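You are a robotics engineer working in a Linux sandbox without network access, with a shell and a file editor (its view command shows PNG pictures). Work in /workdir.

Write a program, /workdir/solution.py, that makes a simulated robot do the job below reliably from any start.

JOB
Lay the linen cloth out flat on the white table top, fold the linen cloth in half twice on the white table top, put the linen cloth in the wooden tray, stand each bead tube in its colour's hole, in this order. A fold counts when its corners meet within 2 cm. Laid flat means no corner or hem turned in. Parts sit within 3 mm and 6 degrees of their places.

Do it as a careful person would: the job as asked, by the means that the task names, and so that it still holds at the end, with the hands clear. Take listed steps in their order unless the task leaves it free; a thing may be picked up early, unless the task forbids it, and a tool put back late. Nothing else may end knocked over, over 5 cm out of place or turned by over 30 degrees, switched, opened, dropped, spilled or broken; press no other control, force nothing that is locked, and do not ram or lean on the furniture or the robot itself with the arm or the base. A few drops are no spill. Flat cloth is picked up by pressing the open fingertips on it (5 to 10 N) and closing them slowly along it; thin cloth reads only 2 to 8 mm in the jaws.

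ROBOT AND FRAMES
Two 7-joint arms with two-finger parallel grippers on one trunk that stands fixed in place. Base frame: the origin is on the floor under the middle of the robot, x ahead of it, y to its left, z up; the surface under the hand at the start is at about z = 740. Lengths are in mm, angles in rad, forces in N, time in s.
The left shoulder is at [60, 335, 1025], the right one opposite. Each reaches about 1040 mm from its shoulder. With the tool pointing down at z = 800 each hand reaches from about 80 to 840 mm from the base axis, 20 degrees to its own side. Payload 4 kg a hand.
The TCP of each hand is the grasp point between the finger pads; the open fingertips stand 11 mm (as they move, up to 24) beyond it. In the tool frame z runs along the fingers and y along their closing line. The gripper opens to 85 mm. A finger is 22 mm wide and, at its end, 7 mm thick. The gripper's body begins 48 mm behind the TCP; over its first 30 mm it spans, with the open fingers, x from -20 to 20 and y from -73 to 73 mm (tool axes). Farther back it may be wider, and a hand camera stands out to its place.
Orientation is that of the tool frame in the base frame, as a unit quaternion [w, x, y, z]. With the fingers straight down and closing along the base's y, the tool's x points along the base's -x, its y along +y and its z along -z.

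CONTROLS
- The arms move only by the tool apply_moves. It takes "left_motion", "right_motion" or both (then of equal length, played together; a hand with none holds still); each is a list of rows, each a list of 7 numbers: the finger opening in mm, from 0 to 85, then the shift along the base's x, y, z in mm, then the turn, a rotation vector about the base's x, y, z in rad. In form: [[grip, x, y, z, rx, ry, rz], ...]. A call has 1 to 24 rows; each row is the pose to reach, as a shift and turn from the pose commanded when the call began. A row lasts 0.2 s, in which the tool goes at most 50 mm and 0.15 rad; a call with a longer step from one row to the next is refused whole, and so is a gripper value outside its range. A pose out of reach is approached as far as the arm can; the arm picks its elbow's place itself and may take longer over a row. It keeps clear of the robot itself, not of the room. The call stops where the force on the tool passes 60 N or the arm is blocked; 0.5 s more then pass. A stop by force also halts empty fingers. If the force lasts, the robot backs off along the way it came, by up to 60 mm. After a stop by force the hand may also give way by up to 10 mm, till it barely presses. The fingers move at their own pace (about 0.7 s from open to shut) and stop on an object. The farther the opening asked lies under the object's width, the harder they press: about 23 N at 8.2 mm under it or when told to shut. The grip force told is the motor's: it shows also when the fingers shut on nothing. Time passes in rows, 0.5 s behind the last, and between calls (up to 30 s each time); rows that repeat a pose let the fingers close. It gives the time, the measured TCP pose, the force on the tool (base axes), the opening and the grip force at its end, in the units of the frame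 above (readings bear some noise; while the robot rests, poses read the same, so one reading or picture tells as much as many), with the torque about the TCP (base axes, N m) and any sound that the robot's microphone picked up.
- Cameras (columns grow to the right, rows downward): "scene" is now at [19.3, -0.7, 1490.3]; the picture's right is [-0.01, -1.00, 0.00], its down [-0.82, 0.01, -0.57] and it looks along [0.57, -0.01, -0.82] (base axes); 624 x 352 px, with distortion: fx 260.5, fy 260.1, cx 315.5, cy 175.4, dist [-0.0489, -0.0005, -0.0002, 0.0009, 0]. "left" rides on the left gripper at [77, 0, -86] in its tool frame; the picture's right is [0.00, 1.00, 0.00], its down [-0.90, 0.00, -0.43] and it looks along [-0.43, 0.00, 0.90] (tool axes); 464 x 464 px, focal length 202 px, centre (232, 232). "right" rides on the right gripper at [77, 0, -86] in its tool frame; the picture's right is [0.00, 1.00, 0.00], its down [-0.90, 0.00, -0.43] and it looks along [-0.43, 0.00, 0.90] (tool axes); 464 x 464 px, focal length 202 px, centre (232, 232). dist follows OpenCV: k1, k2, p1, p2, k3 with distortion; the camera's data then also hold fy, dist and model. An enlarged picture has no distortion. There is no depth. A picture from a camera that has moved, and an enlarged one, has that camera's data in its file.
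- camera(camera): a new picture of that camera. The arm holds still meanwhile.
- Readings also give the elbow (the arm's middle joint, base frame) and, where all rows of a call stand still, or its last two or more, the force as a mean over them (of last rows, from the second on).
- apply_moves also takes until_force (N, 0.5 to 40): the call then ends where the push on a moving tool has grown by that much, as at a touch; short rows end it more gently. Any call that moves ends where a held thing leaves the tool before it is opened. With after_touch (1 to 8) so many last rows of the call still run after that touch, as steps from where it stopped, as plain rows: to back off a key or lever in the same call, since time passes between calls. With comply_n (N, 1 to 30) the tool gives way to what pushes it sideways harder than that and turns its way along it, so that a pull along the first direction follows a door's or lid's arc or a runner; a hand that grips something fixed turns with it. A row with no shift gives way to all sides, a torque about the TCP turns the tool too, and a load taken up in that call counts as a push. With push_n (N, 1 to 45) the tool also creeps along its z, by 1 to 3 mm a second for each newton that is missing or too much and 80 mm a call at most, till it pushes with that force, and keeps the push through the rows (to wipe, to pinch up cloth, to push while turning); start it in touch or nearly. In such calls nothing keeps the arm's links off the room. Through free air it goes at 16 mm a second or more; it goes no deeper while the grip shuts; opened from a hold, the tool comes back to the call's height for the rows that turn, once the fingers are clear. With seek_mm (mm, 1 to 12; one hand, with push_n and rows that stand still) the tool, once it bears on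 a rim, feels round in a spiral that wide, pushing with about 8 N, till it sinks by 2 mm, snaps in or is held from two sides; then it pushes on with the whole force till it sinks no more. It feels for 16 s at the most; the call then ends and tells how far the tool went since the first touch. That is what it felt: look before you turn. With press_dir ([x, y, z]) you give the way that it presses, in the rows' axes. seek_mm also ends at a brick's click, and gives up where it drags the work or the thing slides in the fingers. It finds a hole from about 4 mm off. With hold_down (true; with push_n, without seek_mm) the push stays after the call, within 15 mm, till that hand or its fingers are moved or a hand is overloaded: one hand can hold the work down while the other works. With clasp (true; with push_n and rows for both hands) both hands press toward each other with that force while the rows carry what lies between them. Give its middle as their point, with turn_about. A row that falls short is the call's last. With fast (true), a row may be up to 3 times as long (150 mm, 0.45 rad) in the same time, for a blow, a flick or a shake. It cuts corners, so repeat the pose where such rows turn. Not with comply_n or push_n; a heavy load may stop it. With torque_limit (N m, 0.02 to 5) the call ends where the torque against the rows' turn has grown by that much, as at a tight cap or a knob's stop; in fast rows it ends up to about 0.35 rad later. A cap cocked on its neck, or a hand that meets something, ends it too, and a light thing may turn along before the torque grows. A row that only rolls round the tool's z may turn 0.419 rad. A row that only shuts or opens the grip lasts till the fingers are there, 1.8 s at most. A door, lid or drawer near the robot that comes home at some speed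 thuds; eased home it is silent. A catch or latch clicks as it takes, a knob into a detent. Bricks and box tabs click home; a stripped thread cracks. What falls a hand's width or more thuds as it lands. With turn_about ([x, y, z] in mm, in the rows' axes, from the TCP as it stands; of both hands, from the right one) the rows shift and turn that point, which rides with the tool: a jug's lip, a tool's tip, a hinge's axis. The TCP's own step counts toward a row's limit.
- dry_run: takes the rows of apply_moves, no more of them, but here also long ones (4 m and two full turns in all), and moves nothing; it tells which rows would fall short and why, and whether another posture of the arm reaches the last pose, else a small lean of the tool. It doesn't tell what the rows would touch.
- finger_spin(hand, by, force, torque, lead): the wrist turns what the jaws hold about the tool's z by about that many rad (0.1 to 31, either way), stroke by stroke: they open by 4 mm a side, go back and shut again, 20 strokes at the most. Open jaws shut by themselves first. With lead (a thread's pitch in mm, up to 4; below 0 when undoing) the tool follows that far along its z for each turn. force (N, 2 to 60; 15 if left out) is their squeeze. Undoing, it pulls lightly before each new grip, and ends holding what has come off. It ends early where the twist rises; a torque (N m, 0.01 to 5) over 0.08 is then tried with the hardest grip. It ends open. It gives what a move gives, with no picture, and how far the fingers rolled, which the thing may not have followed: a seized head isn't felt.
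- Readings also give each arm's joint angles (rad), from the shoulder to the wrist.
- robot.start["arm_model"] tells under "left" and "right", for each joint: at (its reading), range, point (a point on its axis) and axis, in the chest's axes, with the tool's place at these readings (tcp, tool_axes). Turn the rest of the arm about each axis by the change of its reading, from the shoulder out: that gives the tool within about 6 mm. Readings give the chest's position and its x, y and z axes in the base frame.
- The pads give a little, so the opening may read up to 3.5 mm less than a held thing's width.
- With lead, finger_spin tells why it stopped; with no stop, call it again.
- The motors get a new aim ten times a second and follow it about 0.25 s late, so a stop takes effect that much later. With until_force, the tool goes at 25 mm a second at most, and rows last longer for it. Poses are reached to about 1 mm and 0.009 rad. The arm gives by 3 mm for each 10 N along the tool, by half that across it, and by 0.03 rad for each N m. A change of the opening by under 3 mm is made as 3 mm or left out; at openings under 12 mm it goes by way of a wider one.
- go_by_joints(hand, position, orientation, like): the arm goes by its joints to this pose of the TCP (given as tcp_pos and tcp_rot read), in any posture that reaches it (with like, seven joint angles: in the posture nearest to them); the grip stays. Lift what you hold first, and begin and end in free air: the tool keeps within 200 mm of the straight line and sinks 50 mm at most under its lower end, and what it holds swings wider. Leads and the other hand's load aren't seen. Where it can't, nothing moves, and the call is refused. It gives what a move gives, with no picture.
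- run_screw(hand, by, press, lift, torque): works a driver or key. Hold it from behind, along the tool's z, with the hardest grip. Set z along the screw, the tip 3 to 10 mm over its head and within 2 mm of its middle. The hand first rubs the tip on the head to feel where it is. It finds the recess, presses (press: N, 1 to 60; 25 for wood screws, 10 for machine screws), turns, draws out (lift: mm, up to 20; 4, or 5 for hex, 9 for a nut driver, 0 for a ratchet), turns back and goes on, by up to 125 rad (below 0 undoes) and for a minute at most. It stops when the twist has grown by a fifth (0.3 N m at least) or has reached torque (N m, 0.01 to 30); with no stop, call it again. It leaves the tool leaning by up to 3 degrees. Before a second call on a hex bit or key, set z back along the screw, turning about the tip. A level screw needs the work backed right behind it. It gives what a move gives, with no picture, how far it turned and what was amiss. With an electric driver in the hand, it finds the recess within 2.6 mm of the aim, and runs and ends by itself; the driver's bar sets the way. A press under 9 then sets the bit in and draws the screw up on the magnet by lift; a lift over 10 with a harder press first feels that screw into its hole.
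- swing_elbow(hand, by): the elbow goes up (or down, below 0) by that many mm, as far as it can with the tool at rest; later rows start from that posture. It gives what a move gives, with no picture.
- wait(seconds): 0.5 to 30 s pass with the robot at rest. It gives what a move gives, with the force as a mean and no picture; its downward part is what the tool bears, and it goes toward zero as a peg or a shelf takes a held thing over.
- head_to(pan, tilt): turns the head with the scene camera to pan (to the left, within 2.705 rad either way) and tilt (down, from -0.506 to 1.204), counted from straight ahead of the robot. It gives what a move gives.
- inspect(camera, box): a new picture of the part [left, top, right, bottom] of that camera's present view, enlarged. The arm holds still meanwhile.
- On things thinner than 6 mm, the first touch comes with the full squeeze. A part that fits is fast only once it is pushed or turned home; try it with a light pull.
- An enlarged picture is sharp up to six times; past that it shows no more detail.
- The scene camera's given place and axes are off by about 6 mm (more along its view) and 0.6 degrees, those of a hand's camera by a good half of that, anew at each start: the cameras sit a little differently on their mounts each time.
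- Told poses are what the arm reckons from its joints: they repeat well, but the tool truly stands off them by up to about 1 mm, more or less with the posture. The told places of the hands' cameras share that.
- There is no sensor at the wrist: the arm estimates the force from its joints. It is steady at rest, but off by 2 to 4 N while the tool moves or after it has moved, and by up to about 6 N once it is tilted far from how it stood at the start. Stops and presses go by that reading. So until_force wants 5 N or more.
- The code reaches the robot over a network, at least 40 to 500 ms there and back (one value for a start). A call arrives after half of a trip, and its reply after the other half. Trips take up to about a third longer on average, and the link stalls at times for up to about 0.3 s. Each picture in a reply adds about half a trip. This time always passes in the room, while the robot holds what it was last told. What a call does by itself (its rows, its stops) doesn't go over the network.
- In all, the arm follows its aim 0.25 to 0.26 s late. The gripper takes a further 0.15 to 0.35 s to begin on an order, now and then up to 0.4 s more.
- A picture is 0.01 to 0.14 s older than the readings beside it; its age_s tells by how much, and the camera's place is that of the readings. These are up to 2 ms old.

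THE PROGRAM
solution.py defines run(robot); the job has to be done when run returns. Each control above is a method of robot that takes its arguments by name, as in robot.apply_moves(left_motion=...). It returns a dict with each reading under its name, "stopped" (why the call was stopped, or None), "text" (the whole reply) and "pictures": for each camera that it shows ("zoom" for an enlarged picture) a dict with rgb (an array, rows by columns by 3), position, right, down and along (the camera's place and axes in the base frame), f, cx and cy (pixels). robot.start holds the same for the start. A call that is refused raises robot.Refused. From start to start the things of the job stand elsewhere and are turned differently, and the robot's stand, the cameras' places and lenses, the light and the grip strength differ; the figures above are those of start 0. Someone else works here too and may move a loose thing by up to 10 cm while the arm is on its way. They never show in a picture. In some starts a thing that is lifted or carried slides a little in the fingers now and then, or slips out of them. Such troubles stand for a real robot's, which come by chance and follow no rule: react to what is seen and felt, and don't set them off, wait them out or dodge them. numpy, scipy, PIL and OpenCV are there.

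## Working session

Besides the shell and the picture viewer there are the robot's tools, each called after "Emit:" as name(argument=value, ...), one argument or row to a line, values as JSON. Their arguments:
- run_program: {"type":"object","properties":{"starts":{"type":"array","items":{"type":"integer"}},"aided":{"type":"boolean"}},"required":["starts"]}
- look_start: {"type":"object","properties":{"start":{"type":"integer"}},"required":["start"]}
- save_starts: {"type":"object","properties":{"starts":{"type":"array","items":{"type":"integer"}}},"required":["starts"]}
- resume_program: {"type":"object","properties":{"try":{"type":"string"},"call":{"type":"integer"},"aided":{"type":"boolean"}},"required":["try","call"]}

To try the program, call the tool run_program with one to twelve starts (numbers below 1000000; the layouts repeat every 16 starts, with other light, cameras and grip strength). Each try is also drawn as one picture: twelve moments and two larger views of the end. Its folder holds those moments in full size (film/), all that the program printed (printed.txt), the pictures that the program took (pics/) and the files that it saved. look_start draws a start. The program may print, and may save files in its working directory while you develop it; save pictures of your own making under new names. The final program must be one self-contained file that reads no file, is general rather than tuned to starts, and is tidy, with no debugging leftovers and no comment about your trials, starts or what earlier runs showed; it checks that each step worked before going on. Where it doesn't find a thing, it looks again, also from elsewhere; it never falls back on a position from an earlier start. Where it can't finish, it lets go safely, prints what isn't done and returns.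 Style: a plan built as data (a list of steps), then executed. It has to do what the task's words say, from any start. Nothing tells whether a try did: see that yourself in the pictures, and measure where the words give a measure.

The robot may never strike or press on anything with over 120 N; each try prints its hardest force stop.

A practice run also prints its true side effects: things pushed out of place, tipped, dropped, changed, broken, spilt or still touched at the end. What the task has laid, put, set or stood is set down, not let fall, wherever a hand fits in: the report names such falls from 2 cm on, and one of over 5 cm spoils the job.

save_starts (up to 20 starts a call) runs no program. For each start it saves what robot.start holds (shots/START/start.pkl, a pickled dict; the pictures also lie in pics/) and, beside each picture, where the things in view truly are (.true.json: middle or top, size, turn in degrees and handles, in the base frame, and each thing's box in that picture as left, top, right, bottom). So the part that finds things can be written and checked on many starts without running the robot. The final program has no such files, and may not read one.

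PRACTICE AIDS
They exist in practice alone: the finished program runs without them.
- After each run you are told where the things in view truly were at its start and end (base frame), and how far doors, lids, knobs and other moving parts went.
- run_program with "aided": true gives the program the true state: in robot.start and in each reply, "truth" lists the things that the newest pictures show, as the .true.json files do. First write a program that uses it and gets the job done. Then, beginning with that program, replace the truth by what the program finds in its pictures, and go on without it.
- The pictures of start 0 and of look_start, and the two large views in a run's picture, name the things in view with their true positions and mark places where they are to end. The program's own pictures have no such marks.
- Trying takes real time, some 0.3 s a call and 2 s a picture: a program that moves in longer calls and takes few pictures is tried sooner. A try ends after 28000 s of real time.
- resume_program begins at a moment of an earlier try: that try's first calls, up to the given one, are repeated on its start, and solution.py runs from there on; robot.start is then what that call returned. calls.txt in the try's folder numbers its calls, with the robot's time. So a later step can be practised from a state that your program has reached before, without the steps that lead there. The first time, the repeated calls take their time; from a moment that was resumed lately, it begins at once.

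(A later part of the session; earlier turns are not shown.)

Emit:
run_program(
  starts=[200,201,202,203,204,205,206,207,208,209,210,211],
  aided=false,
)

```text
start 200: the program ran to its end; ended at 1263 s after 518 calls; force stops 0; side effects: none; picture: runs/078_start200/film.png
truly, at the start (base frame, mm): linen cloth middle [585.0, 263.0, 759.0], its own corners [[524.0, 332.0, 750.0], [550.0, 265.0, 742.0], [529.0, 218.0, 743.0], [678.0, 305.0, 741.0]], 27% lying open; white table top top [722.0, 73.0, 740.0], turned -90.0 degrees; wooden tray top [590.0, -43.0, 745.0], turned -23.0 degrees; wooden tray middle [600.0, -20.0, 754.0], turned -23.0 degrees; bead tube middle [572.0, -241.0, 768.0], turned 160.0 degrees; bead tube middle [497.0, -204.0, 768.0], turned -141.0 degrees; bead tube middle [716.0, -207.0, 768.0], turned -158.0 degrees; bead tube middle [428.0, -192.0, 768.0], turned 74.0 degrees; cone holder middle [563.0, 518.0, 774.0], turned -90.0 degrees; tension disc middle [627.0, 518.0, 762.0], turned -90.0 degrees; tension weight middle [679.0, 518.0, 759.0], turned -90.0 degrees; violet cord cone middle [743.0, 518.0, 813.0], turned -90.0 degrees
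truly, at the end (base frame, mm): linen cloth middle [599.0, 263.0, 743.0], its own corners [[744.0, 133.0, 746.0], [474.0, 125.0, 741.0], [458.0, 390.0, 752.0], [728.0, 393.0, 744.0]], 92% lying open; white table top top [722.0, 73.0, 740.0], turned -90.0 degrees; wooden tray top [590.0, -45.0, 745.0], turned -23.0 degrees; wooden tray middle [600.0, -21.0, 754.0], turned -23.0 degrees; bead tube middle [572.0, -241.0, 768.0], turned 160.0 degrees; bead tube middle [497.0, -204.0, 768.0], turned -141.0 degrees; bead tube middle [716.0, -207.0, 768.0], turned -158.0 degrees; bead tube middle [428.0, -192.0, 768.0], turned 74.0 degrees; cone holder middle [563.0, 518.0, 774.0], turned -90.0 degrees; tension disc middle [561.0, 598.0, 762.0], turned -90.0 degrees; tension disc middle [627.0, 518.0, 762.0], turned -90.0 degrees; tension weight middle [679.0, 518.0, 759.0], turned -90.0 degrees; guide arm middle [654.0, 598.0, 765.0], turned -90.0 degrees; spooler parts board middle [655.0, 558.0, 757.0], turned -90.0 degrees; violet cord cone middle [743.0, 518.0, 813.0], turned -90.0 degrees; guide mast middle [745.0, 598.0, 835.0], turned -90.0 degrees
Could not lay the cloth flat: the cloth does not lie flat.
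Could not lay the cloth flat: the cloth does not lie flat.
Could not lay the cloth flat: the cloth does not lie flat.
Could not lay the cloth flat: the cloth does not lie flat.
Could not lay the cloth flat: the cloth does not lie flat.
Could not lay the cloth flat: the cloth does not lie flat.
Could not lay the cloth flat: the cloth does not lie flat.
Could not lay the cloth flat: the cloth does not lie flat.
Not done: lay the cloth flat; fold the cloth in half; fold the cloth in half again; put the cloth in the tray; stand the orange tube in its hole; stand the green tube in its hole; stand the blue tube in its hole; stand the pink tube in its hole.

start 201: the program ran to its end; ended at 558 s after 236 calls; force stops 0; side effects: none; picture: runs/078_start201/film.png
truly, at the start (base frame, mm): linen cloth middle [646.0, 209.0, 759.0], its own corners [[570.0, 267.0, 770.0], [619.0, 205.0, 743.0], [597.0, 145.0, 741.0], [725.0, 241.0, 741.0]], 24% lying open; white table top top [773.0, 23.0, 740.0], turned -90.0 degrees; wooden tray top [619.0, -60.0, 745.0], turned -88.0 degrees; wooden tray middle [644.0, -59.0, 754.0], turned -88.0 degrees; bead tube middle [612.0, -240.0, 768.0], turned -176.0 degrees; bead tube middle [538.0, -281.0, 768.0], turned 158.0 degrees; bead tube middle [722.0, -238.0, 768.0], turned 44.0 degrees; bead tube middle [525.0, -231.0, 768.0], turned -52.0 degrees; cone holder middle [613.0, 468.0, 774.0], turned -90.0 degrees; tension disc middle [677.0, 468.0, 762.0], turned -90.0 degrees; tension weight middle [729.0, 468.0, 759.0], turned -90.0 degrees
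truly, at the end (base frame, mm): linen cloth middle [634.0, -68.0, 753.0], its own corners [[575.0, -121.0, 757.0], [565.0, -127.0, 755.0], [579.0, -138.0, 751.0], [578.0, -122.0, 760.0]], 25% lying open; white table top top [773.0, 23.0, 740.0], turned -90.0 degrees; wooden tray top [620.0, -63.0, 745.0], turned -90.0 degrees; wooden tray middle [645.0, -63.0, 754.0], turned -90.0 degrees; bead tube middle [737.0, 6.0, 774.0], turned -160.0 degrees; bead tube middle [736.0, -40.0, 774.0], turned 176.0 degrees; bead tube middle [737.0, -86.0, 774.0], turned 55.0 degrees; bead tube middle [737.0, -132.0, 774.0], turned -48.0 degrees; cone holder middle [613.0, 468.0, 774.0], turned -90.0 degrees; tension disc middle [611.0, 548.0, 762.0], turned -90.0 degrees; tension disc middle [677.0, 468.0, 762.0], turned -90.0 degrees; guide arm middle [704.0, 548.0, 765.0], turned -90.0 degrees; spooler parts board middle [705.0, 508.0, 757.0], turned -90.0 degrees; tension weight middle [729.0, 468.0, 759.0], turned -90.0 degrees; guide mast middle [795.0, 548.0, 835.0], turned -90.0 degrees; violet cord cone middle [793.0, 468.0, 813.0], turned -90.0 degrees
All steps are done.

start 202: the program ran to its end; ended at 689 s after 267 calls; force stops 0; side effects: none; picture: runs/078_start202/film.png
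truly, at the start (base frame, mm): linen cloth middle [604.0, 204.0, 757.0], its own corners [[540.0, 278.0, 748.0], [564.0, 204.0, 742.0], [576.0, 160.0, 750.0], [706.0, 233.0, 741.0]], 29% lying open; white table top top [672.0, 23.0, 740.0], turned -90.0 degrees; wooden tray top [716.0, -61.0, 745.0], turned 75.0 degrees; wooden tray middle [692.0, -55.0, 754.0], turned 75.0 degrees; bead tube middle [459.0, -109.0, 768.0], turned -103.0 degrees; bead tube middle [460.0, -243.0, 768.0], turned 63.0 degrees; bead tube middle [595.0, -246.0, 768.0], turned -107.0 degrees; bead tube middle [418.0, -44.0, 768.0], turned 67.0 degrees; cone holder middle [513.0, 468.0, 774.0], turned -90.0 degrees; tension disc middle [577.0, 468.0, 762.0], turned -90.0 degrees; violet cord cone middle [693.0, 468.0, 813.0], turned -90.0 degrees; tension weight middle [629.0, 468.0, 759.0], turned -90.0 degrees; spooler parts board middle [605.0, 508.0, 757.0], turned -90.0 degrees; tension disc middle [511.0, 548.0, 762.0], turned -90.0 degrees; guide mast middle [695.0, 548.0, 835.0], turned -90.0 degrees; guide arm middle [604.0, 548.0, 765.0], turned -90.0 degrees
truly, at the end (base frame, mm): linen cloth middle [710.0, -63.0, 754.0], its own corners [[662.0, -128.0, 752.0], [662.0, -127.0, 746.0], [654.0, -116.0, 768.0], [655.0, -113.0, 747.0]], 21% lying open; wooden tray top [716.0, -62.0, 745.0], turned 76.0 degrees; wooden tray middle [691.0, -56.0, 754.0], turned 76.0 degrees; bead tube middle [585.0, -100.0, 774.0], turned -109.0 degrees; bead tube middle [597.0, -56.0, 774.0], turned 75.0 degrees; bead tube middle [608.0, -11.0, 774.0], turned -87.0 degrees; bead tube middle [619.0, 33.0, 774.0], turned 61.0 degrees; cone holder middle [513.0, 468.0, 774.0], turned -90.0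 degrees; tension disc middle [511.0, 548.0, 762.0], turned -90.0 degrees; tension disc middle [577.0, 468.0, 762.0], turned -90.0 degrees; guide arm middle [604.0, 548.0, 765.0], turned -90.0 degrees; guide mast middle [695.0, 548.0, 835.0], turned -90.0 degrees; violet cord cone middle [693.0, 468.0, 813.0], turned -90.0 degrees; tension weight middle [629.0, 468.0, 759.0], turned -90.0 degrees; spooler parts board middle [605.0, 508.0, 757.0], turned -90.0 degrees; spooler bed middle [570.0, 763.0, 780.0], turned -90.0 degrees
All steps are done.

start 203: the program ran to its end; ended at 557 s after 222 calls; force stops 0; side effects: none; picture: runs/078_start203/film.png
truly, at the start (base frame, mm): linen cloth middle [579.0, 160.0, 759.0], its own corners [[495.0, 197.0, 754.0], [546.0, 131.0, 740.0], [539.0, 94.0, 741.0], [649.0, 191.0, 742.0]], 24% lying open; white table top top [673.0, -27.0, 740.0], turned -90.0 degrees; wooden tray top [741.0, -134.0, 745.0], turned 104.0 degrees; wooden tray middle [716.0, -140.0, 754.0], turned 104.0 degrees; bead tube middle [426.0, -204.0, 768.0], turned 117.0 degrees; bead tube middle [444.0, -262.0, 768.0], turned -89.0 degrees; bead tube middle [662.0, -316.0, 768.0], turned 34.0 degrees; bead tube middle [529.0, -280.0, 768.0], turned 64.0 degrees; cone holder middle [513.0, 418.0, 774.0], turned -90.0 degrees
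truly, at the end (base frame, mm): linen cloth middle [743.0, -127.0, 754.0], its own corners [[724.0, -197.0, 748.0], [721.0, -196.0, 758.0], [725.0, -222.0, 753.0], [712.0, -204.0, 746.0]], 25% lying open; white table top top [673.0, -27.0, 740.0], turned -90.0 degrees; wooden tray top [740.0, -130.0, 745.0], turned 104.0 degrees; wooden tray middle [716.0, -136.0, 754.0], turned 104.0 degrees; bead tube middle [644.0, -226.0, 774.0], turned 107.0 degrees; bead tube middle [632.0, -181.0, 774.0], turned -85.0 degrees; bead tube middle [621.0, -137.0, 774.0], turned 45.0 degrees; bead tube middle [609.0, -91.0, 774.0], turned 82.0 degrees; tension disc middle [511.0, 498.0, 762.0], turned -90.0 degrees; cone holder middle [513.0, 418.0, 774.0], turned -90.0 degrees; tension disc middle [577.0, 418.0, 762.0], turned -90.0 degrees; guide arm middle [604.0, 498.0, 765.0], turned -90.0 degrees; guide mast middle [695.0, 498.0, 835.0], turned -90.0 degrees; spooler parts board middle [605.0, 458.0, 757.0], turned -90.0 degrees; violet cord cone middle [693.0, 418.0, 813.0], turned -90.0 degrees; tension weight middle [629.0, 418.0, 759.0], turned -90.0 degrees
Could not stand the blue tube in its hole: the blue tube did not go into its hole.
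All steps are done.

start 204: the program ran to its end; ended at 1481 s after 645 calls; force stops 0; side effects: none; picture: runs/078_start204/film.png
truly, at the start (base frame, mm): linen cloth middle [606.0, 96.0, 757.0], its own corners [[546.0, 201.0, 741.0], [580.0, 91.0, 741.0], [572.0, 19.0, 741.0], [670.0, 156.0, 741.0]], 28% lying open; white table top top [673.0, -77.0, 740.0], turned -90.0 degrees; wooden tray top [502.0, -189.0, 745.0], turned -87.0 degrees; wooden tray middle [527.0, -188.0, 754.0], turned -87.0 degrees; bead tube middle [482.0, -351.0, 768.0], turned -8.0 degrees; bead tube middle [419.0, -380.0, 768.0], turned 35.0 degrees; bead tube middle [584.0, -345.0, 768.0], turned -92.0 degrees; bead tube middle [655.0, -383.0, 768.0], turned -34.0 degrees; cone holder middle [513.0, 368.0, 774.0], turned -90.0 degrees
truly, at the end (base frame, mm): linen cloth middle [508.0, -169.0, 753.0], its own corners [[488.0, -133.0, 751.0], [448.0, -222.0, 746.0], [453.0, -250.0, 746.0], [445.0, -243.0, 747.0]], 26% lying open; white table top top [673.0, -77.0, 740.0], turned -90.0 degrees; wooden tray top [502.0, -187.0, 745.0], turned -88.0 degrees; wooden tray middle [527.0, -186.0, 754.0], turned -88.0 degrees; bead tube middle [616.0, -113.0, 774.0], turned 16.0 degrees; bead tube middle [618.0, -159.0, 774.0], turned 60.0 degrees; bead tube middle [619.0, -205.0, 774.0], turned -78.0 degrees; bead tube middle [621.0, -251.0, 774.0], turned -20.0 degrees; tension disc middle [511.0, 448.0, 762.0], turned -90.0 degrees; cone holder middle [513.0, 368.0, 774.0], turned -90.0 degrees; guide arm middle [604.0, 448.0, 765.0], turned -90.0 degrees; guide mast middle [695.0, 448.0, 835.0], turned -90.0 degrees; tension disc middle [577.0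, 368.0, 762.0], turned -90.0 degrees; spooler parts board middle [605.0, 408.0, 757.0], turned -90.0 degrees; violet cord cone middle [693.0, 368.0, 813.0], turned -90.0 degrees; tension weight middle [629.0, 368.0, 759.0], turned -90.0 degrees
All steps are done.

start 205: the program ran to its end; ended at 830 s after 351 calls; force stops 0; side effects: none; picture: runs/078_start205/film.png
truly, at the start (base frame, mm): linen cloth middle [705.0, 270.0, 759.0], its own corners [[651.0, 339.0, 750.0], [668.0, 269.0, 743.0], [636.0, 232.0, 741.0], [800.0, 291.0, 741.0]], 24% lying open; white table top top [704.0, 36.0, 740.0], turned -135.0 degrees; wooden tray top [435.0, 55.0, 745.0], turned -52.0 degrees; wooden tray middle [455.0, 70.0, 754.0], turned -52.0 degrees; bead tube middle [355.0, -55.0, 768.0], turned 62.0 degrees; bead tube middle [680.0, 91.0, 768.0], turned 96.0 degrees; bead tube middle [544.0, -165.0, 768.0], turned -112.0 degrees; bead tube middle [597.0, -134.0, 768.0], turned -138.0 degrees
truly, at the end (base frame, mm): linen cloth middle [431.0, 52.0, 750.0], its own corners [[353.0, 38.0, 761.0], [340.0, 42.0, 754.0], [344.0, 39.0, 747.0], [343.0, 39.0, 746.0]], 25% lying open; white table top top [704.0, 36.0, 740.0], turned -135.0 degrees; wooden tray top [435.0, 55.0, 745.0], turned -52.0 degrees; wooden tray middle [455.0, 70.0, 754.0], turned -52.0 degrees; bead tube middle [486.0, 181.0, 774.0], turned 78.0 degrees; bead tube middle [513.0, 145.0, 774.0], turned 108.0 degrees; bead tube middle [542.0, 108.0, 774.0], turned -89.0 degrees; bead tube middle [570.0, 72.0, 774.0], turned -119.0 degrees; door middle [298.0, -864.0, 999.0], turned to 0.0 degrees (shut 0.0, open 100.0)
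truly, parts that move: door turns from 0 (shut) to 100 (open) degrees: 0 at the start, 0 to 0 on the way, 0 at the end
All steps are done.

start 206: the program ran to its end; ended at 650 s after 251 calls; force stops 0; side effects: none; picture: runs/078_start206/film.png
truly, at the start (base frame, mm): linen cloth middle [570.0, 117.0, 758.0], its own corners [[493.0, 165.0, 757.0], [534.0, 121.0, 741.0], [550.0, 56.0, 754.0], [650.0, 192.0, 741.0]], 24% lying open; white table top top [673.0, -77.0, 740.0], turned -90.0 degrees; wooden tray top [655.0, -142.0, 745.0], turned -175.0 degrees; wooden tray middle [657.0, -167.0, 754.0], turned -175.0 degrees; bead tube middle [440.0, -318.0, 768.0], turned 3.0 degrees; bead tube middle [693.0, -344.0, 768.0], turned -85.0 degrees; bead tube middle [524.0, -323.0, 768.0], turned 91.0 degrees; bead tube middle [586.0, -379.0, 768.0], turned -142.0 degrees; cone holder middle [513.0, 368.0, 774.0], turned -90.0 degrees; tension disc middle [577.0, 368.0, 762.0], turned -90.0 degrees; tension weight middle [629.0, 368.0, 759.0], turned -90.0 degrees; violet cord cone middle [693.0, 368.0, 813.0], turned -90.0 degrees
truly, at the end (base frame, mm): linen cloth middle [647.0, -140.0, 754.0], its own corners [[614.0, -225.0, 754.0], [637.0, -195.0, 746.0], [615.0, -221.0, 759.0], [619.0, -226.0, 761.0]], 24% lying open; white table top top [673.0, -77.0, 740.0], turned -90.0 degrees; wooden tray top [654.0, -142.0, 745.0], turned -175.0 degrees; wooden tray middle [656.0, -166.0, 754.0], turned -175.0 degrees; bead tube middle [734.0, -252.0, 774.0], turned 6.0 degrees; bead tube middle [688.0, -256.0, 774.0], turned -76.0 degrees; bead tube middle [641.0, -260.0, 774.0], turned 96.0 degrees; bead tube middle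 [596.0, -264.0, 774.0], turned -131.0 degrees; tension disc middle [511.0, 448.0, 762.0], turned -90.0 degrees; cone holder middle [513.0, 368.0, 774.0], turned -90.0 degrees; guide arm middle [604.0, 448.0, 765.0], turned -90.0 degrees; guide mast middle [695.0, 448.0, 835.0], turned -90.0 degrees; tension disc middle [577.0, 368.0, 762.0], turned -90.0 degrees; spooler parts board middle [605.0, 408.0, 757.0], turned -90.0 degrees; violet cord cone middle [693.0, 368.0, 813.0], turned -90.0 degrees; tension weight middle [629.0, 368.0, 759.0], turned -90.0 degrees
All steps are done.

start 207: the program ran to its end; ended at 1023 s after 369 calls; force stops 0; side effects: none; picture: runs/078_start207/film.png
truly, at the start (base frame, mm): linen cloth middle [643.0, 272.0, 758.0], its own corners [[610.0, 366.0, 744.0], [607.0, 282.0, 740.0], [595.0, 244.0, 746.0], [739.0, 332.0, 741.0]], 28% lying open; white table top top [722.0, 73.0, 740.0], turned -90.0 degrees; wooden tray top [625.0, 13.0, 745.0], turned 167.0 degrees; wooden tray middle [620.0, -12.0, 754.0], turned 167.0 degrees; bead tube middle [477.0, -177.0, 768.0], turned -67.0 degrees; bead tube middle [558.0, -198.0, 768.0], turned -11.0 degrees; bead tube middle [660.0, -238.0, 768.0], turned -35.0 degrees; bead tube middle [511.0, -239.0, 768.0], turned -113.0 degrees
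truly, at the end (base frame, mm): linen cloth middle [629.0, 8.0, 753.0], its own corners [[559.0, -35.0, 749.0], [560.0, -42.0, 748.0], [566.0, -42.0, 747.0], [563.0, -42.0, 751.0]], 23% lying open; white table top top [722.0, 73.0, 740.0], turned -90.0 degrees; wooden tray top [627.0, 11.0, 745.0], turned 166.0 degrees; wooden tray middle [621.0, -14.0, 754.0], turned 166.0 degrees; bead tube middle [666.0, -119.0, 774.0], turned -67.0 degrees; bead tube middle [621.0, -109.0, 774.0], turned -5.0 degrees; bead tube middle [577.0, -98.0, 774.0], turned -19.0 degrees; bead tube middle [532.0, -87.0, 774.0], turned -97.0 degrees; cone holder middle [563.0, 518.0, 774.0], turned -90.0 degrees; tension disc middle [561.0, 598.0, 762.0], turned -90.0 degrees; tension disc middle [627.0, 518.0, 762.0], turned -90.0 degrees; tension weight middle [679.0, 518.0, 759.0], turned -90.0 degrees; guide arm middle [654.0, 598.0, 765.0], turned -90.0 degrees; spooler parts board middle [655.0, 558.0, 757.0], turned -90.0 degrees; violet cord cone middle [743.0, 518.0, 813.0], turned -90.0 degrees; guide mast middle [745.0, 598.0, 835.0], turned -90.0 degrees
Could not fold the cloth in half: what was held has left the fingers.
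Could not fold the cloth in half: the cloth has to be laid flat again.
All steps are done.

start 208: the program ran to its end; ended at 1533 s after 591 calls; force stops 0; side effects: none; picture: runs/078_start208/film.png
truly, at the start (base frame, mm): linen cloth middle [776.0, 144.0, 757.0], its own corners [[784.0, 238.0, 745.0], [760.0, 166.0, 742.0], [674.0, 103.0, 766.0], [895.0, 91.0, 741.0]], 34% lying open; white table top top [704.0, -35.0, 740.0], turned -135.0 degrees; wooden tray top [579.0, -111.0, 745.0], turned 63.0 degrees; wooden tray middle [556.0, -100.0, 754.0], turned 63.0 degrees; bead tube middle [415.0, 43.0, 768.0], turned 97.0 degrees; bead tube middle [368.0, -21.0, 768.0], turned 110.0 degrees; bead tube middle [479.0, -244.0, 768.0], turned -166.0 degrees; bead tube middle [319.0, -70.0, 768.0], turned -160.0 degrees
truly, at the end (base frame, mm): linen cloth middle [590.0, -112.0, 753.0], its own corners [[513.0, -148.0, 765.0], [507.0, -144.0, 761.0], [509.0, -122.0, 760.0], [517.0, -141.0, 749.0]], 25% lying open; white table top top [704.0, -35.0, 740.0], turned -135.0 degrees; wooden tray top [577.0, -111.0, 745.0], turned 63.0 degrees; wooden tray middle [555.0, -100.0, 754.0], turned 63.0 degrees; bead tube middle [441.0, -119.0, 774.0], turned 80.0 degrees; bead tube middle [462.0, -78.0, 774.0], turned 97.0 degrees; bead tube middle [484.0, -37.0, 774.0], turned -143.0 degrees; bead tube middle [504.0, 4.0, 774.0], turned -169.0 degrees
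Could not fold the cloth in half again: the left hand fell short of its aim.
Could not put the cloth in the tray: the fingers did not get all layers of the cloth's end.
Could not put the cloth in the tray: the fold is not trim.
All steps are done.

start 209: the program ran to its end; ended at 1291 s after 486 calls; force stops 1, the hardest at 60 N; side effects: none; picture: runs/078_start209/film.png
truly, at the start (base frame, mm): linen cloth middle [546.0, 195.0, 757.0], its own corners [[469.0, 286.0, 776.0], [521.0, 196.0, 741.0], [511.0, 145.0, 741.0], [631.0, 279.0, 741.0]], 31% lying open; white table top top [672.0, 23.0, 740.0], turned -90.0 degrees; wooden tray top [472.0, -67.0, 745.0], turned -164.0 degrees; wooden tray middle [479.0, -91.0, 754.0], turned -164.0 degrees; bead tube middle [706.0, -60.0, 768.0], turned 85.0 degrees; bead tube middle [492.0, -275.0, 768.0], turned 18.0 degrees; bead tube middle [686.0, -180.0, 768.0], turned 179.0 degrees; bead tube middle [652.0, 47.0, 768.0], turned -178.0 degrees; cone holder middle [513.0, 468.0, 774.0], turned -90.0 degrees; tension disc middle [577.0, 468.0, 762.0], turned -90.0 degrees; violet cord cone middle [693.0, 468.0, 813.0], turned -90.0 degrees; tension weight middle [629.0, 468.0, 759.0], turned -90.0 degrees; spooler parts board middle [605.0, 508.0, 757.0], turned -90.0 degrees; tension disc middle [511.0, 548.0, 762.0], turned -90.0 degrees
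truly, at the end (base frame, mm): linen cloth middle [387.0, 211.0, 749.0], its own corners [[370.0, 79.0, 754.0], [375.0, 99.0, 759.0], [341.0, 289.0, 704.0], [398.0, 269.0, 740.0]], 30% lying open; white table top top [672.0, 23.0, 740.0], turned -90.0 degrees; wooden tray top [472.0, -67.0, 745.0], turned -164.0 degrees; wooden tray middle [479.0, -91.0, 754.0], turned -164.0 degrees; bead tube middle [706.0, -60.0, 768.0], turned 85.0 degrees; bead tube middle [492.0, -275.0, 768.0], turned 18.0 degrees; bead tube middle [686.0, -180.0, 768.0], turned 179.0 degrees; bead tube middle [737.0, -120.0, 768.0], turned 167.0 degrees; cone holder middle [513.0, 468.0, 774.0], turned -90.0 degrees; tension disc middle [511.0, 548.0, 762.0], turned -90.0 degrees; tension disc middle [577.0, 468.0, 762.0], turned -90.0 degrees; guide arm middle [604.0, 548.0, 765.0], turned -90.0 degrees; guide mast middle [695.0, 548.0, 835.0], turned -90.0 degrees; violet cord cone middle [693.0, 468.0, 813.0], turned -90.0 degrees; tension weight middle [629.0, 468.0, 759.0], turned -90.0 degrees; spooler parts board middle [605.0, 508.0, 757.0], turned -90.0 degrees
Could not lay the cloth flat: the left hand fell short of its aim.
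Could not put the cloth in the tray: the fold is not trim.
Could not fold the cloth in half again: the fingers did not get all layers of the cloth's end.
Could not fold the cloth in half again: a move was stopped: stopped in row 8 (left hand): the force on the tool passed its limit at 60 N (the readings are from after the stop); the commanded pose is now the measured one.
Could not fold the cloth in half again: the fold is not trim.
Could not lay the cloth flat: the cloth does not lie flat.
Could not lay the cloth flat: the cloth does not lie flat.
Could not lay the cloth flat: the cloth does not lie flat.
Could not lay the cloth flat: the cloth does not lie flat.
Could not lay the cloth flat: the cloth does not lie flat.
Could not lay the cloth flat: the cloth does not lie flat.
Could not lay the cloth flat: the cloth does not lie flat.
Not done: lay the cloth flat; fold the cloth in half; fold the cloth in half again; put the cloth in the tray; stand the orange tube in its hole; stand the green tube in its hole; stand the blue tube in its hole; stand the pink tube in its hole.

start 210: the program ran to its end; ended at 641 s after 272 calls; force stops 0; side effects: none; picture: runs/078_start210/film.png
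truly, at the start (base frame, mm): linen cloth middle [778.0, 224.0, 760.0], its own corners [[786.0, 315.0, 766.0], [762.0, 252.0, 742.0], [696.0, 223.0, 741.0], [881.0, 178.0, 741.0]], 27% lying open; white table top top [704.0, 36.0, 740.0], turned -135.0 degrees; wooden tray top [524.0, 110.0, 745.0], turned -128.0 degrees; wooden tray middle [544.0, 94.0, 754.0], turned -128.0 degrees; bead tube middle [562.0, -163.0, 768.0], turned 13.0 degrees; bead tube middle [432.0, -120.0, 768.0], turned -120.0 degrees; bead tube middle [692.0, -201.0, 768.0], turned -168.0 degrees; bead tube middle [744.0, -130.0, 768.0], turned 69.0 degrees; door middle [298.0, -864.0, 999.0], turned to 0.0 degrees (shut 0.0, open 100.0)
truly, at the end (base frame, mm): linen cloth middle [521.0, 112.0, 752.0], its own corners [[435.0, 87.0, 749.0], [439.0, 90.0, 748.0], [442.0, 88.0, 746.0], [439.0, 93.0, 753.0]], 24% lying open; white table top top [704.0, 36.0, 740.0], turned -135.0 degrees; wooden tray top [524.0, 110.0, 745.0], turned -128.0 degrees; wooden tray middle [544.0, 94.0, 754.0], turned -128.0 degrees; bead tube middle [659.0, 93.0, 774.0], turned 29.0 degrees; bead tube middle [631.0, 57.0, 774.0], turned -116.0 degrees; bead tube middle [602.0, 20.0, 774.0], turned -147.0 degrees; bead tube middle [574.0, -17.0, 774.0], turned 83.0 degrees; door middle [298.0, -864.0, 999.0], turned to 0.0 degrees (shut 0.0, open 100.0)
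truly, parts that move: door turns from 0 (shut) to 100 (open) degrees: 0 at the start, 0 to 0 on the way, 0 at the end
Could not fold the cloth in half: the ridge did not run along the cloth's middle.
All steps are done.

start 211: the program ran to its end; ended at 1288 s after 460 calls; force stops 0; side effects: none; picture: runs/078_start211/film.png
truly, at the start (base frame, mm): linen cloth middle [661.0, 131.0, 759.0], its own corners [[594.0, 188.0, 759.0], [635.0, 125.0, 741.0], [608.0, 78.0, 741.0], [745.0, 173.0, 741.0]], 23% lying open; white table top top [723.0, -27.0, 740.0], turned -90.0 degrees; wooden tray top [730.0, -102.0, 745.0], turned 121.0 degrees; wooden tray middle [708.0, -115.0, 754.0], turned 121.0 degrees; bead tube middle [702.0, -290.0, 768.0], turned 14.0 degrees; bead tube middle [521.0, -319.0, 768.0], turned 145.0 degrees; bead tube middle [752.0, -297.0, 768.0], turned 27.0 degrees; bead tube middle [510.0, -212.0, 768.0], turned 26.0 degrees
truly, at the end (base frame, mm): linen cloth middle [579.0, 162.0, 742.0], its own corners [[731.0, 51.0, 741.0], [684.0, 313.0, 745.0], [429.0, 276.0, 742.0], [464.0, 18.0, 755.0]], 92% lying open; white table top top [723.0, -27.0, 740.0], turned -90.0 degrees; wooden tray top [683.0, -132.0, 745.0], turned 124.0 degrees; wooden tray middle [662.0, -146.0, 754.0], turned 124.0 degrees; bead tube middle [702.0, -290.0, 768.0], turned 14.0 degrees; bead tube middle [521.0, -319.0, 768.0], turned 145.0 degrees; bead tube middle [752.0, -297.0, 768.0], turned 27.0 degrees; bead tube middle [510.0, -212.0, 768.0], turned 26.0 degrees; tension disc middle [561.0, 498.0, 762.0], turned -90.0 degrees; cone holder middle [563.0, 418.0, 774.0], turned -90.0 degrees; tension disc middle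 [627.0, 418.0, 762.0], turned -90.0 degrees; guide arm middle [654.0, 498.0, 765.0], turned -90.0 degrees; spooler parts board middle [655.0, 458.0, 757.0], turned -90.0 degrees; guide mast middle [745.0, 498.0, 835.0], turned -90.0 degrees; tension weight middle [679.0, 418.0, 759.0], turned -90.0 degrees; violet cord cone middle [743.0, 418.0, 813.0], turned -90.0 degrees
Could not lay the cloth flat: the cloth does not lie flat.
Could not lay the cloth flat: the cloth does not lie flat.
Could not lay the cloth flat: the cloth does not lie flat.
Could not lay the cloth flat: the cloth does not lie flat.
Could not lay the cloth flat: the cloth does not lie flat.
Could not lay the cloth flat: the cloth does not lie flat.
Could not lay the cloth flat: the cloth does not lie flat.
Could not lay the cloth flat: the cloth does not lie flat.
Not done: lay the cloth flat; fold the cloth in half; fold the cloth in half again; put the cloth in the tray; stand the orange tube in its hole; stand the green tube in its hole; stand the blue tube in its hole; stand the pink tube in its hole.
```

```bash
cd /workdir; ls runs | tail -14; wc -l src/*.py; cp -r src /tmp/src_v13; cp solution.py /tmp/solution_v13.py
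```

```text
077_start94
077_start95
078_start200
078_start201
078_start202
078_start203
078_start204
078_start205
078_start206
078_start207
078_start208
078_start209
078_start210
078_start211
   70 src/a_head.py
  140 src/b_geom.py
   94 src/c_picture.py
  122 src/d_things.py
  146 src/e_outline.py
  275 src/f_arms.py
  162 src/g_bench.py
  169 src/h_handle.py
  299 src/i_flat.py
  334 src/j_folds.py
  197 src/k_tubes.py
   65 src/l_plan.py
 2073 total
```

```bash
cd /workdir; cat src/i_flat.py
```

```text
# ---------------------------------------------------------------- laying the cloth flat

CORNER_DEPTH, CORNER_OPENING = 34., 46.
HEM_SPAN = CLOTH_SIDE - 68.
AWAY, TOWARD = 1, -1
HEM_LAY = {AWAY: ((-45, 290), (-45, 140), (25, 90), (130, 55), (290, 34)),       # depth and height of the hands
           TOWARD: ((390, 285), (320, 245), (195, 135), (110, 60), (40, 34))}
LANDING = 20.           # the hands come down backward by this much, so that the corners' tips trail outward
PATIENCE = 1250.        # s on the robot's clock; no lay is begun after that
LEEWAY = (1000., 3000.), (1., 1.4)      # at these times, the flatness asked for is eased by these factors


@dataclass
class Hold:
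    """A corner of the outline, the pose that pinches it, and the hand's yaw when the corner is laid down."""
    corner: Corner
    pose: Pose
    final_yaw: float


def pinch_place(table, corner):
    """Where to pinch a corner: a little way in, or farther if it hangs over the table's edge."""
    depth = np.clip(17 / np.sin(np.radians(corner.angle / 2) + .01), CORNER_DEPTH - min(corner.blunt, 8), 60)
    places = (corner.point + (depth + more) * corner.inward for more in range(0, 61, 10))
    return next((p for p in places if table.holds(p, 14)), None)


def hold_options(bench, hand, corner, final_place, final_inward, lean=0.):
    options = []
    p = pinch_place(bench.table, corner)
    for cost, pose in () if p is None else pinch_options(bench, hand, p, bearing(corner.inward), CORNER_OPENING, least_lean=lean):
        final = upright(hand, final_place, TABLE_Z + 10, pose.yaw + bearing(final_inward) - bearing(corner.inward)).within()
        if abs(final.twist) < 2.4 and bench.has_room(final, CORNER_OPENING):
            options.append((cost + .1 * abs(final.twist - pose.twist), Hold(corner, pose, final.yaw)))
    return options[:16:2]


def peering(pose):
    """The pose from which the hand's camera sees the place of this pinch."""
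    return replace(pose, tip=pose.tip - pose.axes @ [12, 0, 100])


def lay_place(bench, depth, across=0.):
    return bench.table.point(bench.lane() + across, depth)


@dataclass
class Notes:
    """What the next lay should know of those before it."""
    laid: tuple = ()        # where the last one let go of the cloth
    times: int = 0          # how many in a row were by those corners
    swing: float = 0.       # the sense of the last quarter turn that the open cloth was given
    ways: tuple = ()        # the ways in which it has been laid since then
    missed: tuple = ()      # where pinches have failed since the last lay

    def repeats(self, corners):
        return self.times * all(any(norm(corner.point - p) < 55 for p in self.laid) for corner in corners)

    def misses(self, corners):
        return sum(norm(corner.point - p) < 30 for corner in corners for p in self.missed)


def hem_hands(bench, holds, depth, height, span):
    return [upright(hand, lay_place(bench, depth, -SIDE[hand] * span / 2), TABLE_Z + height, hold.final_yaw).within(700)
            for hand, hold in zip(HANDS, holds)]


def hem_lift(bench, holds, poses, way):
    """The stations that take a pinched hem up, slack, to where its lay begins."""
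    left, right = poses
    span, middle, along = norm(left.tip - right.tip), (left.tip + right.tip)[:2] / 2, unit((left.tip - right.tip)[:2])
    slack = max(min(span, HEM_SPAN) - 30, min(span, 150))
    return [[pose.at(middle + SIDE[pose.hand] * along * min(span, slack + 15) / 2, TABLE_Z + 210).within() for pose in poses],
            hem_hands(bench, holds, *HEM_LAY[way][0], max(slack, 150))]


def hem_holds(bench, corners, way):
    """The ways in which the left and the right hand can take these corners, with their costs, the best first.

    Where the arms would cross too closely, the hands lean so that their wrists stay apart.
    """
    table, depth = bench.table, HEM_LAY[way][-1][0]
    options = [[], []]
    for lean in (0., .4, .65):
        for found, hand, corner in zip(options, HANDS, corners):
            found += hold_options(bench, hand, corner, lay_place(bench, depth, -SIDE[hand] * HEM_SPAN / 2),
                                  SIDE[hand] * table.right - way * table.back, lean)
        pairs = sorted(((a + b, [left, right]) for a, left in options[0] for b, right in options[1]), key=lambda pair: pair[0])
        clear = ((cost, holds) for cost, holds in pairs
                 if arm_gap(holds[0].pose, holds[1].pose) > ARM_GAP and clearance(holds[0].pose, holds[1].pose, 60) > 25)
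        if (best := list(islice(clear, 0, 13, 6))) or not pairs:
            return best
    return []


def swing_of(bench, corners):
    """By how much the cloth is turned round if it is laid with these corners in the left and the right hand."""
    return wrap(bearing(bench.table.right) - bearing(corners[1].point - corners[0].point))


def lay_worth(cloth, notes, pair, chance, way, swing, cost):
    """How much it promises to lay the cloth this way by these corners, which end one hem with this chance.

    On a heap any two outlying corners help. On an open cloth a lay away from the robot is best, since the table's edge
    turns out the hem that trails; so the hems take turns in the hands, always round the cloth the same way.
    """
    repeats, misses, effort = notes.repeats(pair), notes.misses(pair), abs(swing) + cost
    if cloth.share < OPEN_SHARE:
        gain = chance + .08 * min(norm(pair[1].point - pair[0].point) / 260, 1) ** 2
        return gain * .45 ** misses * (.4 if repeats else 1) * (1 if way == AWAY else .7) * np.exp(-.06 * effort)
    gain = .35 + chance if way == AWAY else .25 + .3 * chance
    repeats = max(repeats, notes.ways.count(way) * (abs(swing) < .8))
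    return gain - .6 * repeats - .55 * (swing * notes.swing < -.6) - .3 * misses - .03 * effort


def choose_pair(bench, cloth, notes):
    """The two corners that promise most among those that the hands can take, with the way to lay them."""
    arms, choices, heaped = bench.arms, [], cloth.share < OPEN_SHARE
    pairs = [(cloth.hem_chance(*pair), pair) for pair in permutations(cloth.corners, 2)]
    pairs = [(chance, pair) for chance, pair in pairs if chance > (0 if heaped else .3)]
    if not heaped:
        four = [cloth.corner_at(index) for index in cloth.four_corners()]
        sides = [(cloth.hem_chance(*pair), pair) for pair in zip(four, four[1:] + four[:1])]
        pairs += [(chance, pair) for chance, pair in sides if chance <= .3 and max(corner.chance for corner in pair) > .5]
    pairs = [(chance, pair) for chance, pair in pairs if 130 < norm(pair[1].point - pair[0].point) < 335]
    for chance, pair in sorted(pairs, key=lambda option: -option[0])[:12]:
        for way in (AWAY, TOWARD):
            swing = swing_of(bench, pair[::-way])
            for cost, holds in hem_holds(bench, pair[::-way], way) if abs(swing) < 2.15 else ():
                choices.append((lay_worth(cloth, notes, pair, chance, way, swing, cost), holds, way))
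    for _, holds, way in sorted(choices, key=lambda choice: -choice[0])[:12 if heaped else 24]:
        poses = [hold.pose for hold in holds]
        if arms.could_move(*arms.way_to([*map(peering, poses)]), [*map(skim, poses)], *hem_lift(bench, holds, poses, way)):
            print("  choice %.2f" % _, "swing %.1f" % swing_of(bench, [h.corner for h in holds]), "best", np.round(sorted(pair[0] for pair in pairs)[-3:], 2).tolist())  #D
            return holds, way
    return None


def choose_corner(bench, cloth, notes):
    """The corner that is most likely one of the cloth's own and that a hand can take."""
    options = []
    for corner in cloth.corners + [cloth.corner_at(index) for index in cloth.four_corners()]:
        gain = (corner.chance + .1) * .45 ** notes.misses([corner]) * (.7 if notes.repeats([corner]) else 1)
        for hand in HANDS:
            options += [(gain * np.exp(-.15 * cost - .1 * (hand == "right")), hold) for cost, hold
                        in hold_options(bench, hand, corner, lay_place(bench, CORNER_LAY[-1][0]), -bench.table.back)]
    return max(options, key=lambda option: option[0], default=(0, None))[1]


def take_corners(bench, holds):
    """Look at each corner closely and pinch it."""
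    arms, poses = bench.arms, []
    if len(holds) == 1:
        arms.park(other_hand(holds[0].pose.hand))
    arms.travel(*(peering(hold.pose) for hold in holds), opening=60)
    for hold in holds:
        pose = hold.pose
        near, corner = corner_near(arms, pose.hand, hold.corner.point, 90)
        p = corner and pinch_place(bench.table, corner)
        if p is not None and bench.has_room(pose.at(p), CORNER_OPENING, 4.):
            pose = pose.at(p)
        if near is None or near.depth_of(pose.tip) < -6:
            raise Slip("the corner is not where it was")
        poses.append(pose)
    if not pinch(bench, poses, CORNER_OPENING, 10):
        raise Slip("the pinch came up empty")


def lay_by_hem(bench, holds, way):
    """Hang the cloth from both hands with the hem between them taut, and lay it down along the lane."""
    arms, hands_at = bench.arms, partial(hem_hands, bench, holds)
    lift = hem_lift(bench, holds, [arms.pose(hand) for hand in HANDS], way)
    try:
        arms.move(*lift, step=40)
    except Shortfall:
        arms.move(lift[-1], step=40)
    arms.move(hands_at(*HEM_LAY[way][0], HEM_SPAN), step=8, until_force=5)
    span = norm(arms.pose("left").tip - arms.pose("right").tip)
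    print("span", round(span), [arms.gap(hand) for hand in HANDS])  #D
    arms.move(*(hands_at(depth, height, span) for depth, height in HEM_LAY[way][1:]), step=25)
    end = HEM_LAY[way][-1][0]
    landed = hands_at(end - way * LANDING, 0, span - 18)
    arms.move(hands_at(end, 22, span), [skim(pose, 4.) for pose in landed], step=14)
    press_open(arms, {pose.hand: outward_slide(bench, pose, way) for pose in landed}, CORNER_OPENING + 4)


def outward_slide(bench, pose, way):
    """The slide that draws a laid corner on and out, as far out as there is room."""
    slides = [(LANDING + 6) * way * bench.table.back - out * SIDE[pose.hand] * bench.table.right for out in (20, 15, 10, 5, 0)]
    return next((slide for slide in slides if bench.has_room(pose.shifted(slide), CORNER_OPENING + 4, 3.)), slides[-1])


def shake_out(bench, cloth):
    """Pinch up a little of the top layer well inside the outline, and lay the cloth down anew from there."""
    options = []
    for p in cloth.middle + 22 * (np.mgrid[-5:6, -5:6].reshape(2, -1).T):
        depth = cloth.depth_of(p)
        if depth > 20 and bench.table.holds(p, 25):
            z = TRAY_FLOOR_Z + 4 if bench.tray.inside(p) > 0 else TABLE_Z + 1
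            options += [(cost - min(depth, 40) / 20 - norm(p - cloth.middle) / 150, pose) for hand in HANDS
                        for cost, pose in pinch_options(bench, hand, p, outward(hand, p), 50, 0., z)]
    if not options:
        raise Trouble("no part of the cloth is in reach")
    pose = min(options, key=lambda option: option[0])[1]
    print("  ACT shake", pose.hand, bench.table.place(pose.tip))  #D
    bench.arms.park(other_hand(pose.hand))
    bench.arms.travel(hover(pose), opening=36)
    if pinch(bench, [pose], 36, 8) or pinch(bench, [pose], 50, 11):
        lay_by_one_hand(bench, pose.hand)
    else:
        release(bench.arms, [hover(pose, 12)], 46)


def spread_once(bench, cloth, notes, hands):
    """One lay: by two corners, by one, or from inside, as far as they offer. Gives the notes for the next."""
    arms = bench.arms
    pair = choose_pair(bench, cloth, notes) if hands > 1 else None
    holds = pair[0] if pair else [choose_corner(bench, cloth, notes) if hands else None]
    try:
        if holds[0] is None:
            shake_out(bench, cloth)
            return Notes()
        report(bench, cloth, holds, pair and pair[1])  #D
        take_corners(bench, holds)
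        if pair:
            lay_by_hem(bench, *pair)
        else:
            lay_by_one_hand(bench, holds[0].pose.hand, holds[0].final_yaw)
    except Trouble as trouble:
        print("TROUBLE", trouble)  #D
        missed = tuple(hold.corner.point for hold in holds if hold and not holds_cloth(arms, hold.pose.hand))
        recover(bench)
        return replace(notes, missed=notes.missed + missed)
    corners = [hold.corner for hold in holds]
    laid = tuple(arms.pose(hold.pose.hand).tip[:2] for hold in holds), 1 + notes.repeats(corners)
    if not pair or cloth.share < .6:
        return Notes(*laid)
    if abs(swing := swing_of(bench, corners)) > .8:
        return Notes(*laid, np.sign(swing), pair[1:])
    return Notes(*laid, notes.swing, notes.ways + pair[1:])


def square_for(bench, corners):
    """Where four corners belong: on the nearest square of the cloth's size that fits on the lane."""
    places = bench.table.place(corners)
    middle = places.mean(0)
    spokes = np.arctan2(*(places - middle).T[::-1]) - np.pi / 4
    skew = np.angle(np.exp(4j * spokes).sum()) / 4
    spokes = np.round((spokes - skew) / (np.pi / 2)) * np.pi / 2 + np.pi / 4
    width = bench.free_width(middle[1] + 160)
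    skew = np.clip(skew, *np.array([-1, 1]) * np.clip((width - 16) / CLOTH_SIDE - 1, 0, .15))
    half = CLOTH_SIDE / 2 * (np.cos(skew) + abs(np.sin(skew)))
    middle = np.maximum(np.minimum(middle, (width - half - 8, 215)), (half + 7, half + 12))
    return bench.table.point(*(middle + CLOTH_SIDE / np.sqrt(2) * heading(spokes + skew).T).T[..., None])


def smooth(bench, cloth):
    """Draw the corners of the open cloth out to their places, two opposite ones at a time. False if that is too far."""
    corners = [cloth.corner_at(index) for index in cloth.four_corners()]
    points = np.array([corner.point for corner in corners])
    square = square_for(bench, points)
    if np.linalg.norm(square - points, axis=1).max() > 75:
        return False
    starts = [corner.point + 26 * corner.inward for corner in corners]
    strokes = [(start, aim - 23 * unit(aim - square.mean(0)) - start) for start, aim in zip(starts, square)]
    try:
        for k in np.argsort(np.linalg.norm(points[:2] - points[2:], axis=1)):
            stroke(bench, strokes[k], strokes[k + 2])
    except Trouble as trouble:
        print(f"Smoothing was cut short: {trouble}.")
        recover(bench)
    return True


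def lies_on_lane(bench, cloth):
    return np.all(bench.table.holds(cloth.outline, -3)) and bench.tray.distance(cloth.outline).min() > -3


def lay_flat(bench):
    notes, best, idle, smoothed = Notes(), 0., 0, 0.
    while (clock := bench.arms.reading["clock"]) < PATIENCE:
        cloth = look_at_cloth(bench)
        if clear_lane(bench):
            cloth = look_at_cloth(bench)
        leeway = np.interp(clock, *LEEWAY) if smoothed else .7
        if cloth.flaw(leeway) is None and lies_on_lane(bench, cloth) and first_ridge(bench, cloth):
            return
        if cloth.share > smoothed + .012 and (cloth.is_open() or idle % 3 == 2 and cloth.share > .86) and smooth(bench, cloth):
            smoothed = cloth.share
            continue
        idle, best, smoothed = 0 if cloth.share > best + .05 else idle + 1, max(best, cloth.share), 0.
        hands = 2 if idle < (3 if best < OPEN_SHARE else 9) else 1 if bench.setbacks["fresh start"] % 3 < 2 else 0
        notes = spread_once(bench, cloth, notes, hands)
        if hands < 2:
            bench.setbacks["fresh start"] += 1
            best = 0.
    raise Trouble("the cloth does not lie flat")
```

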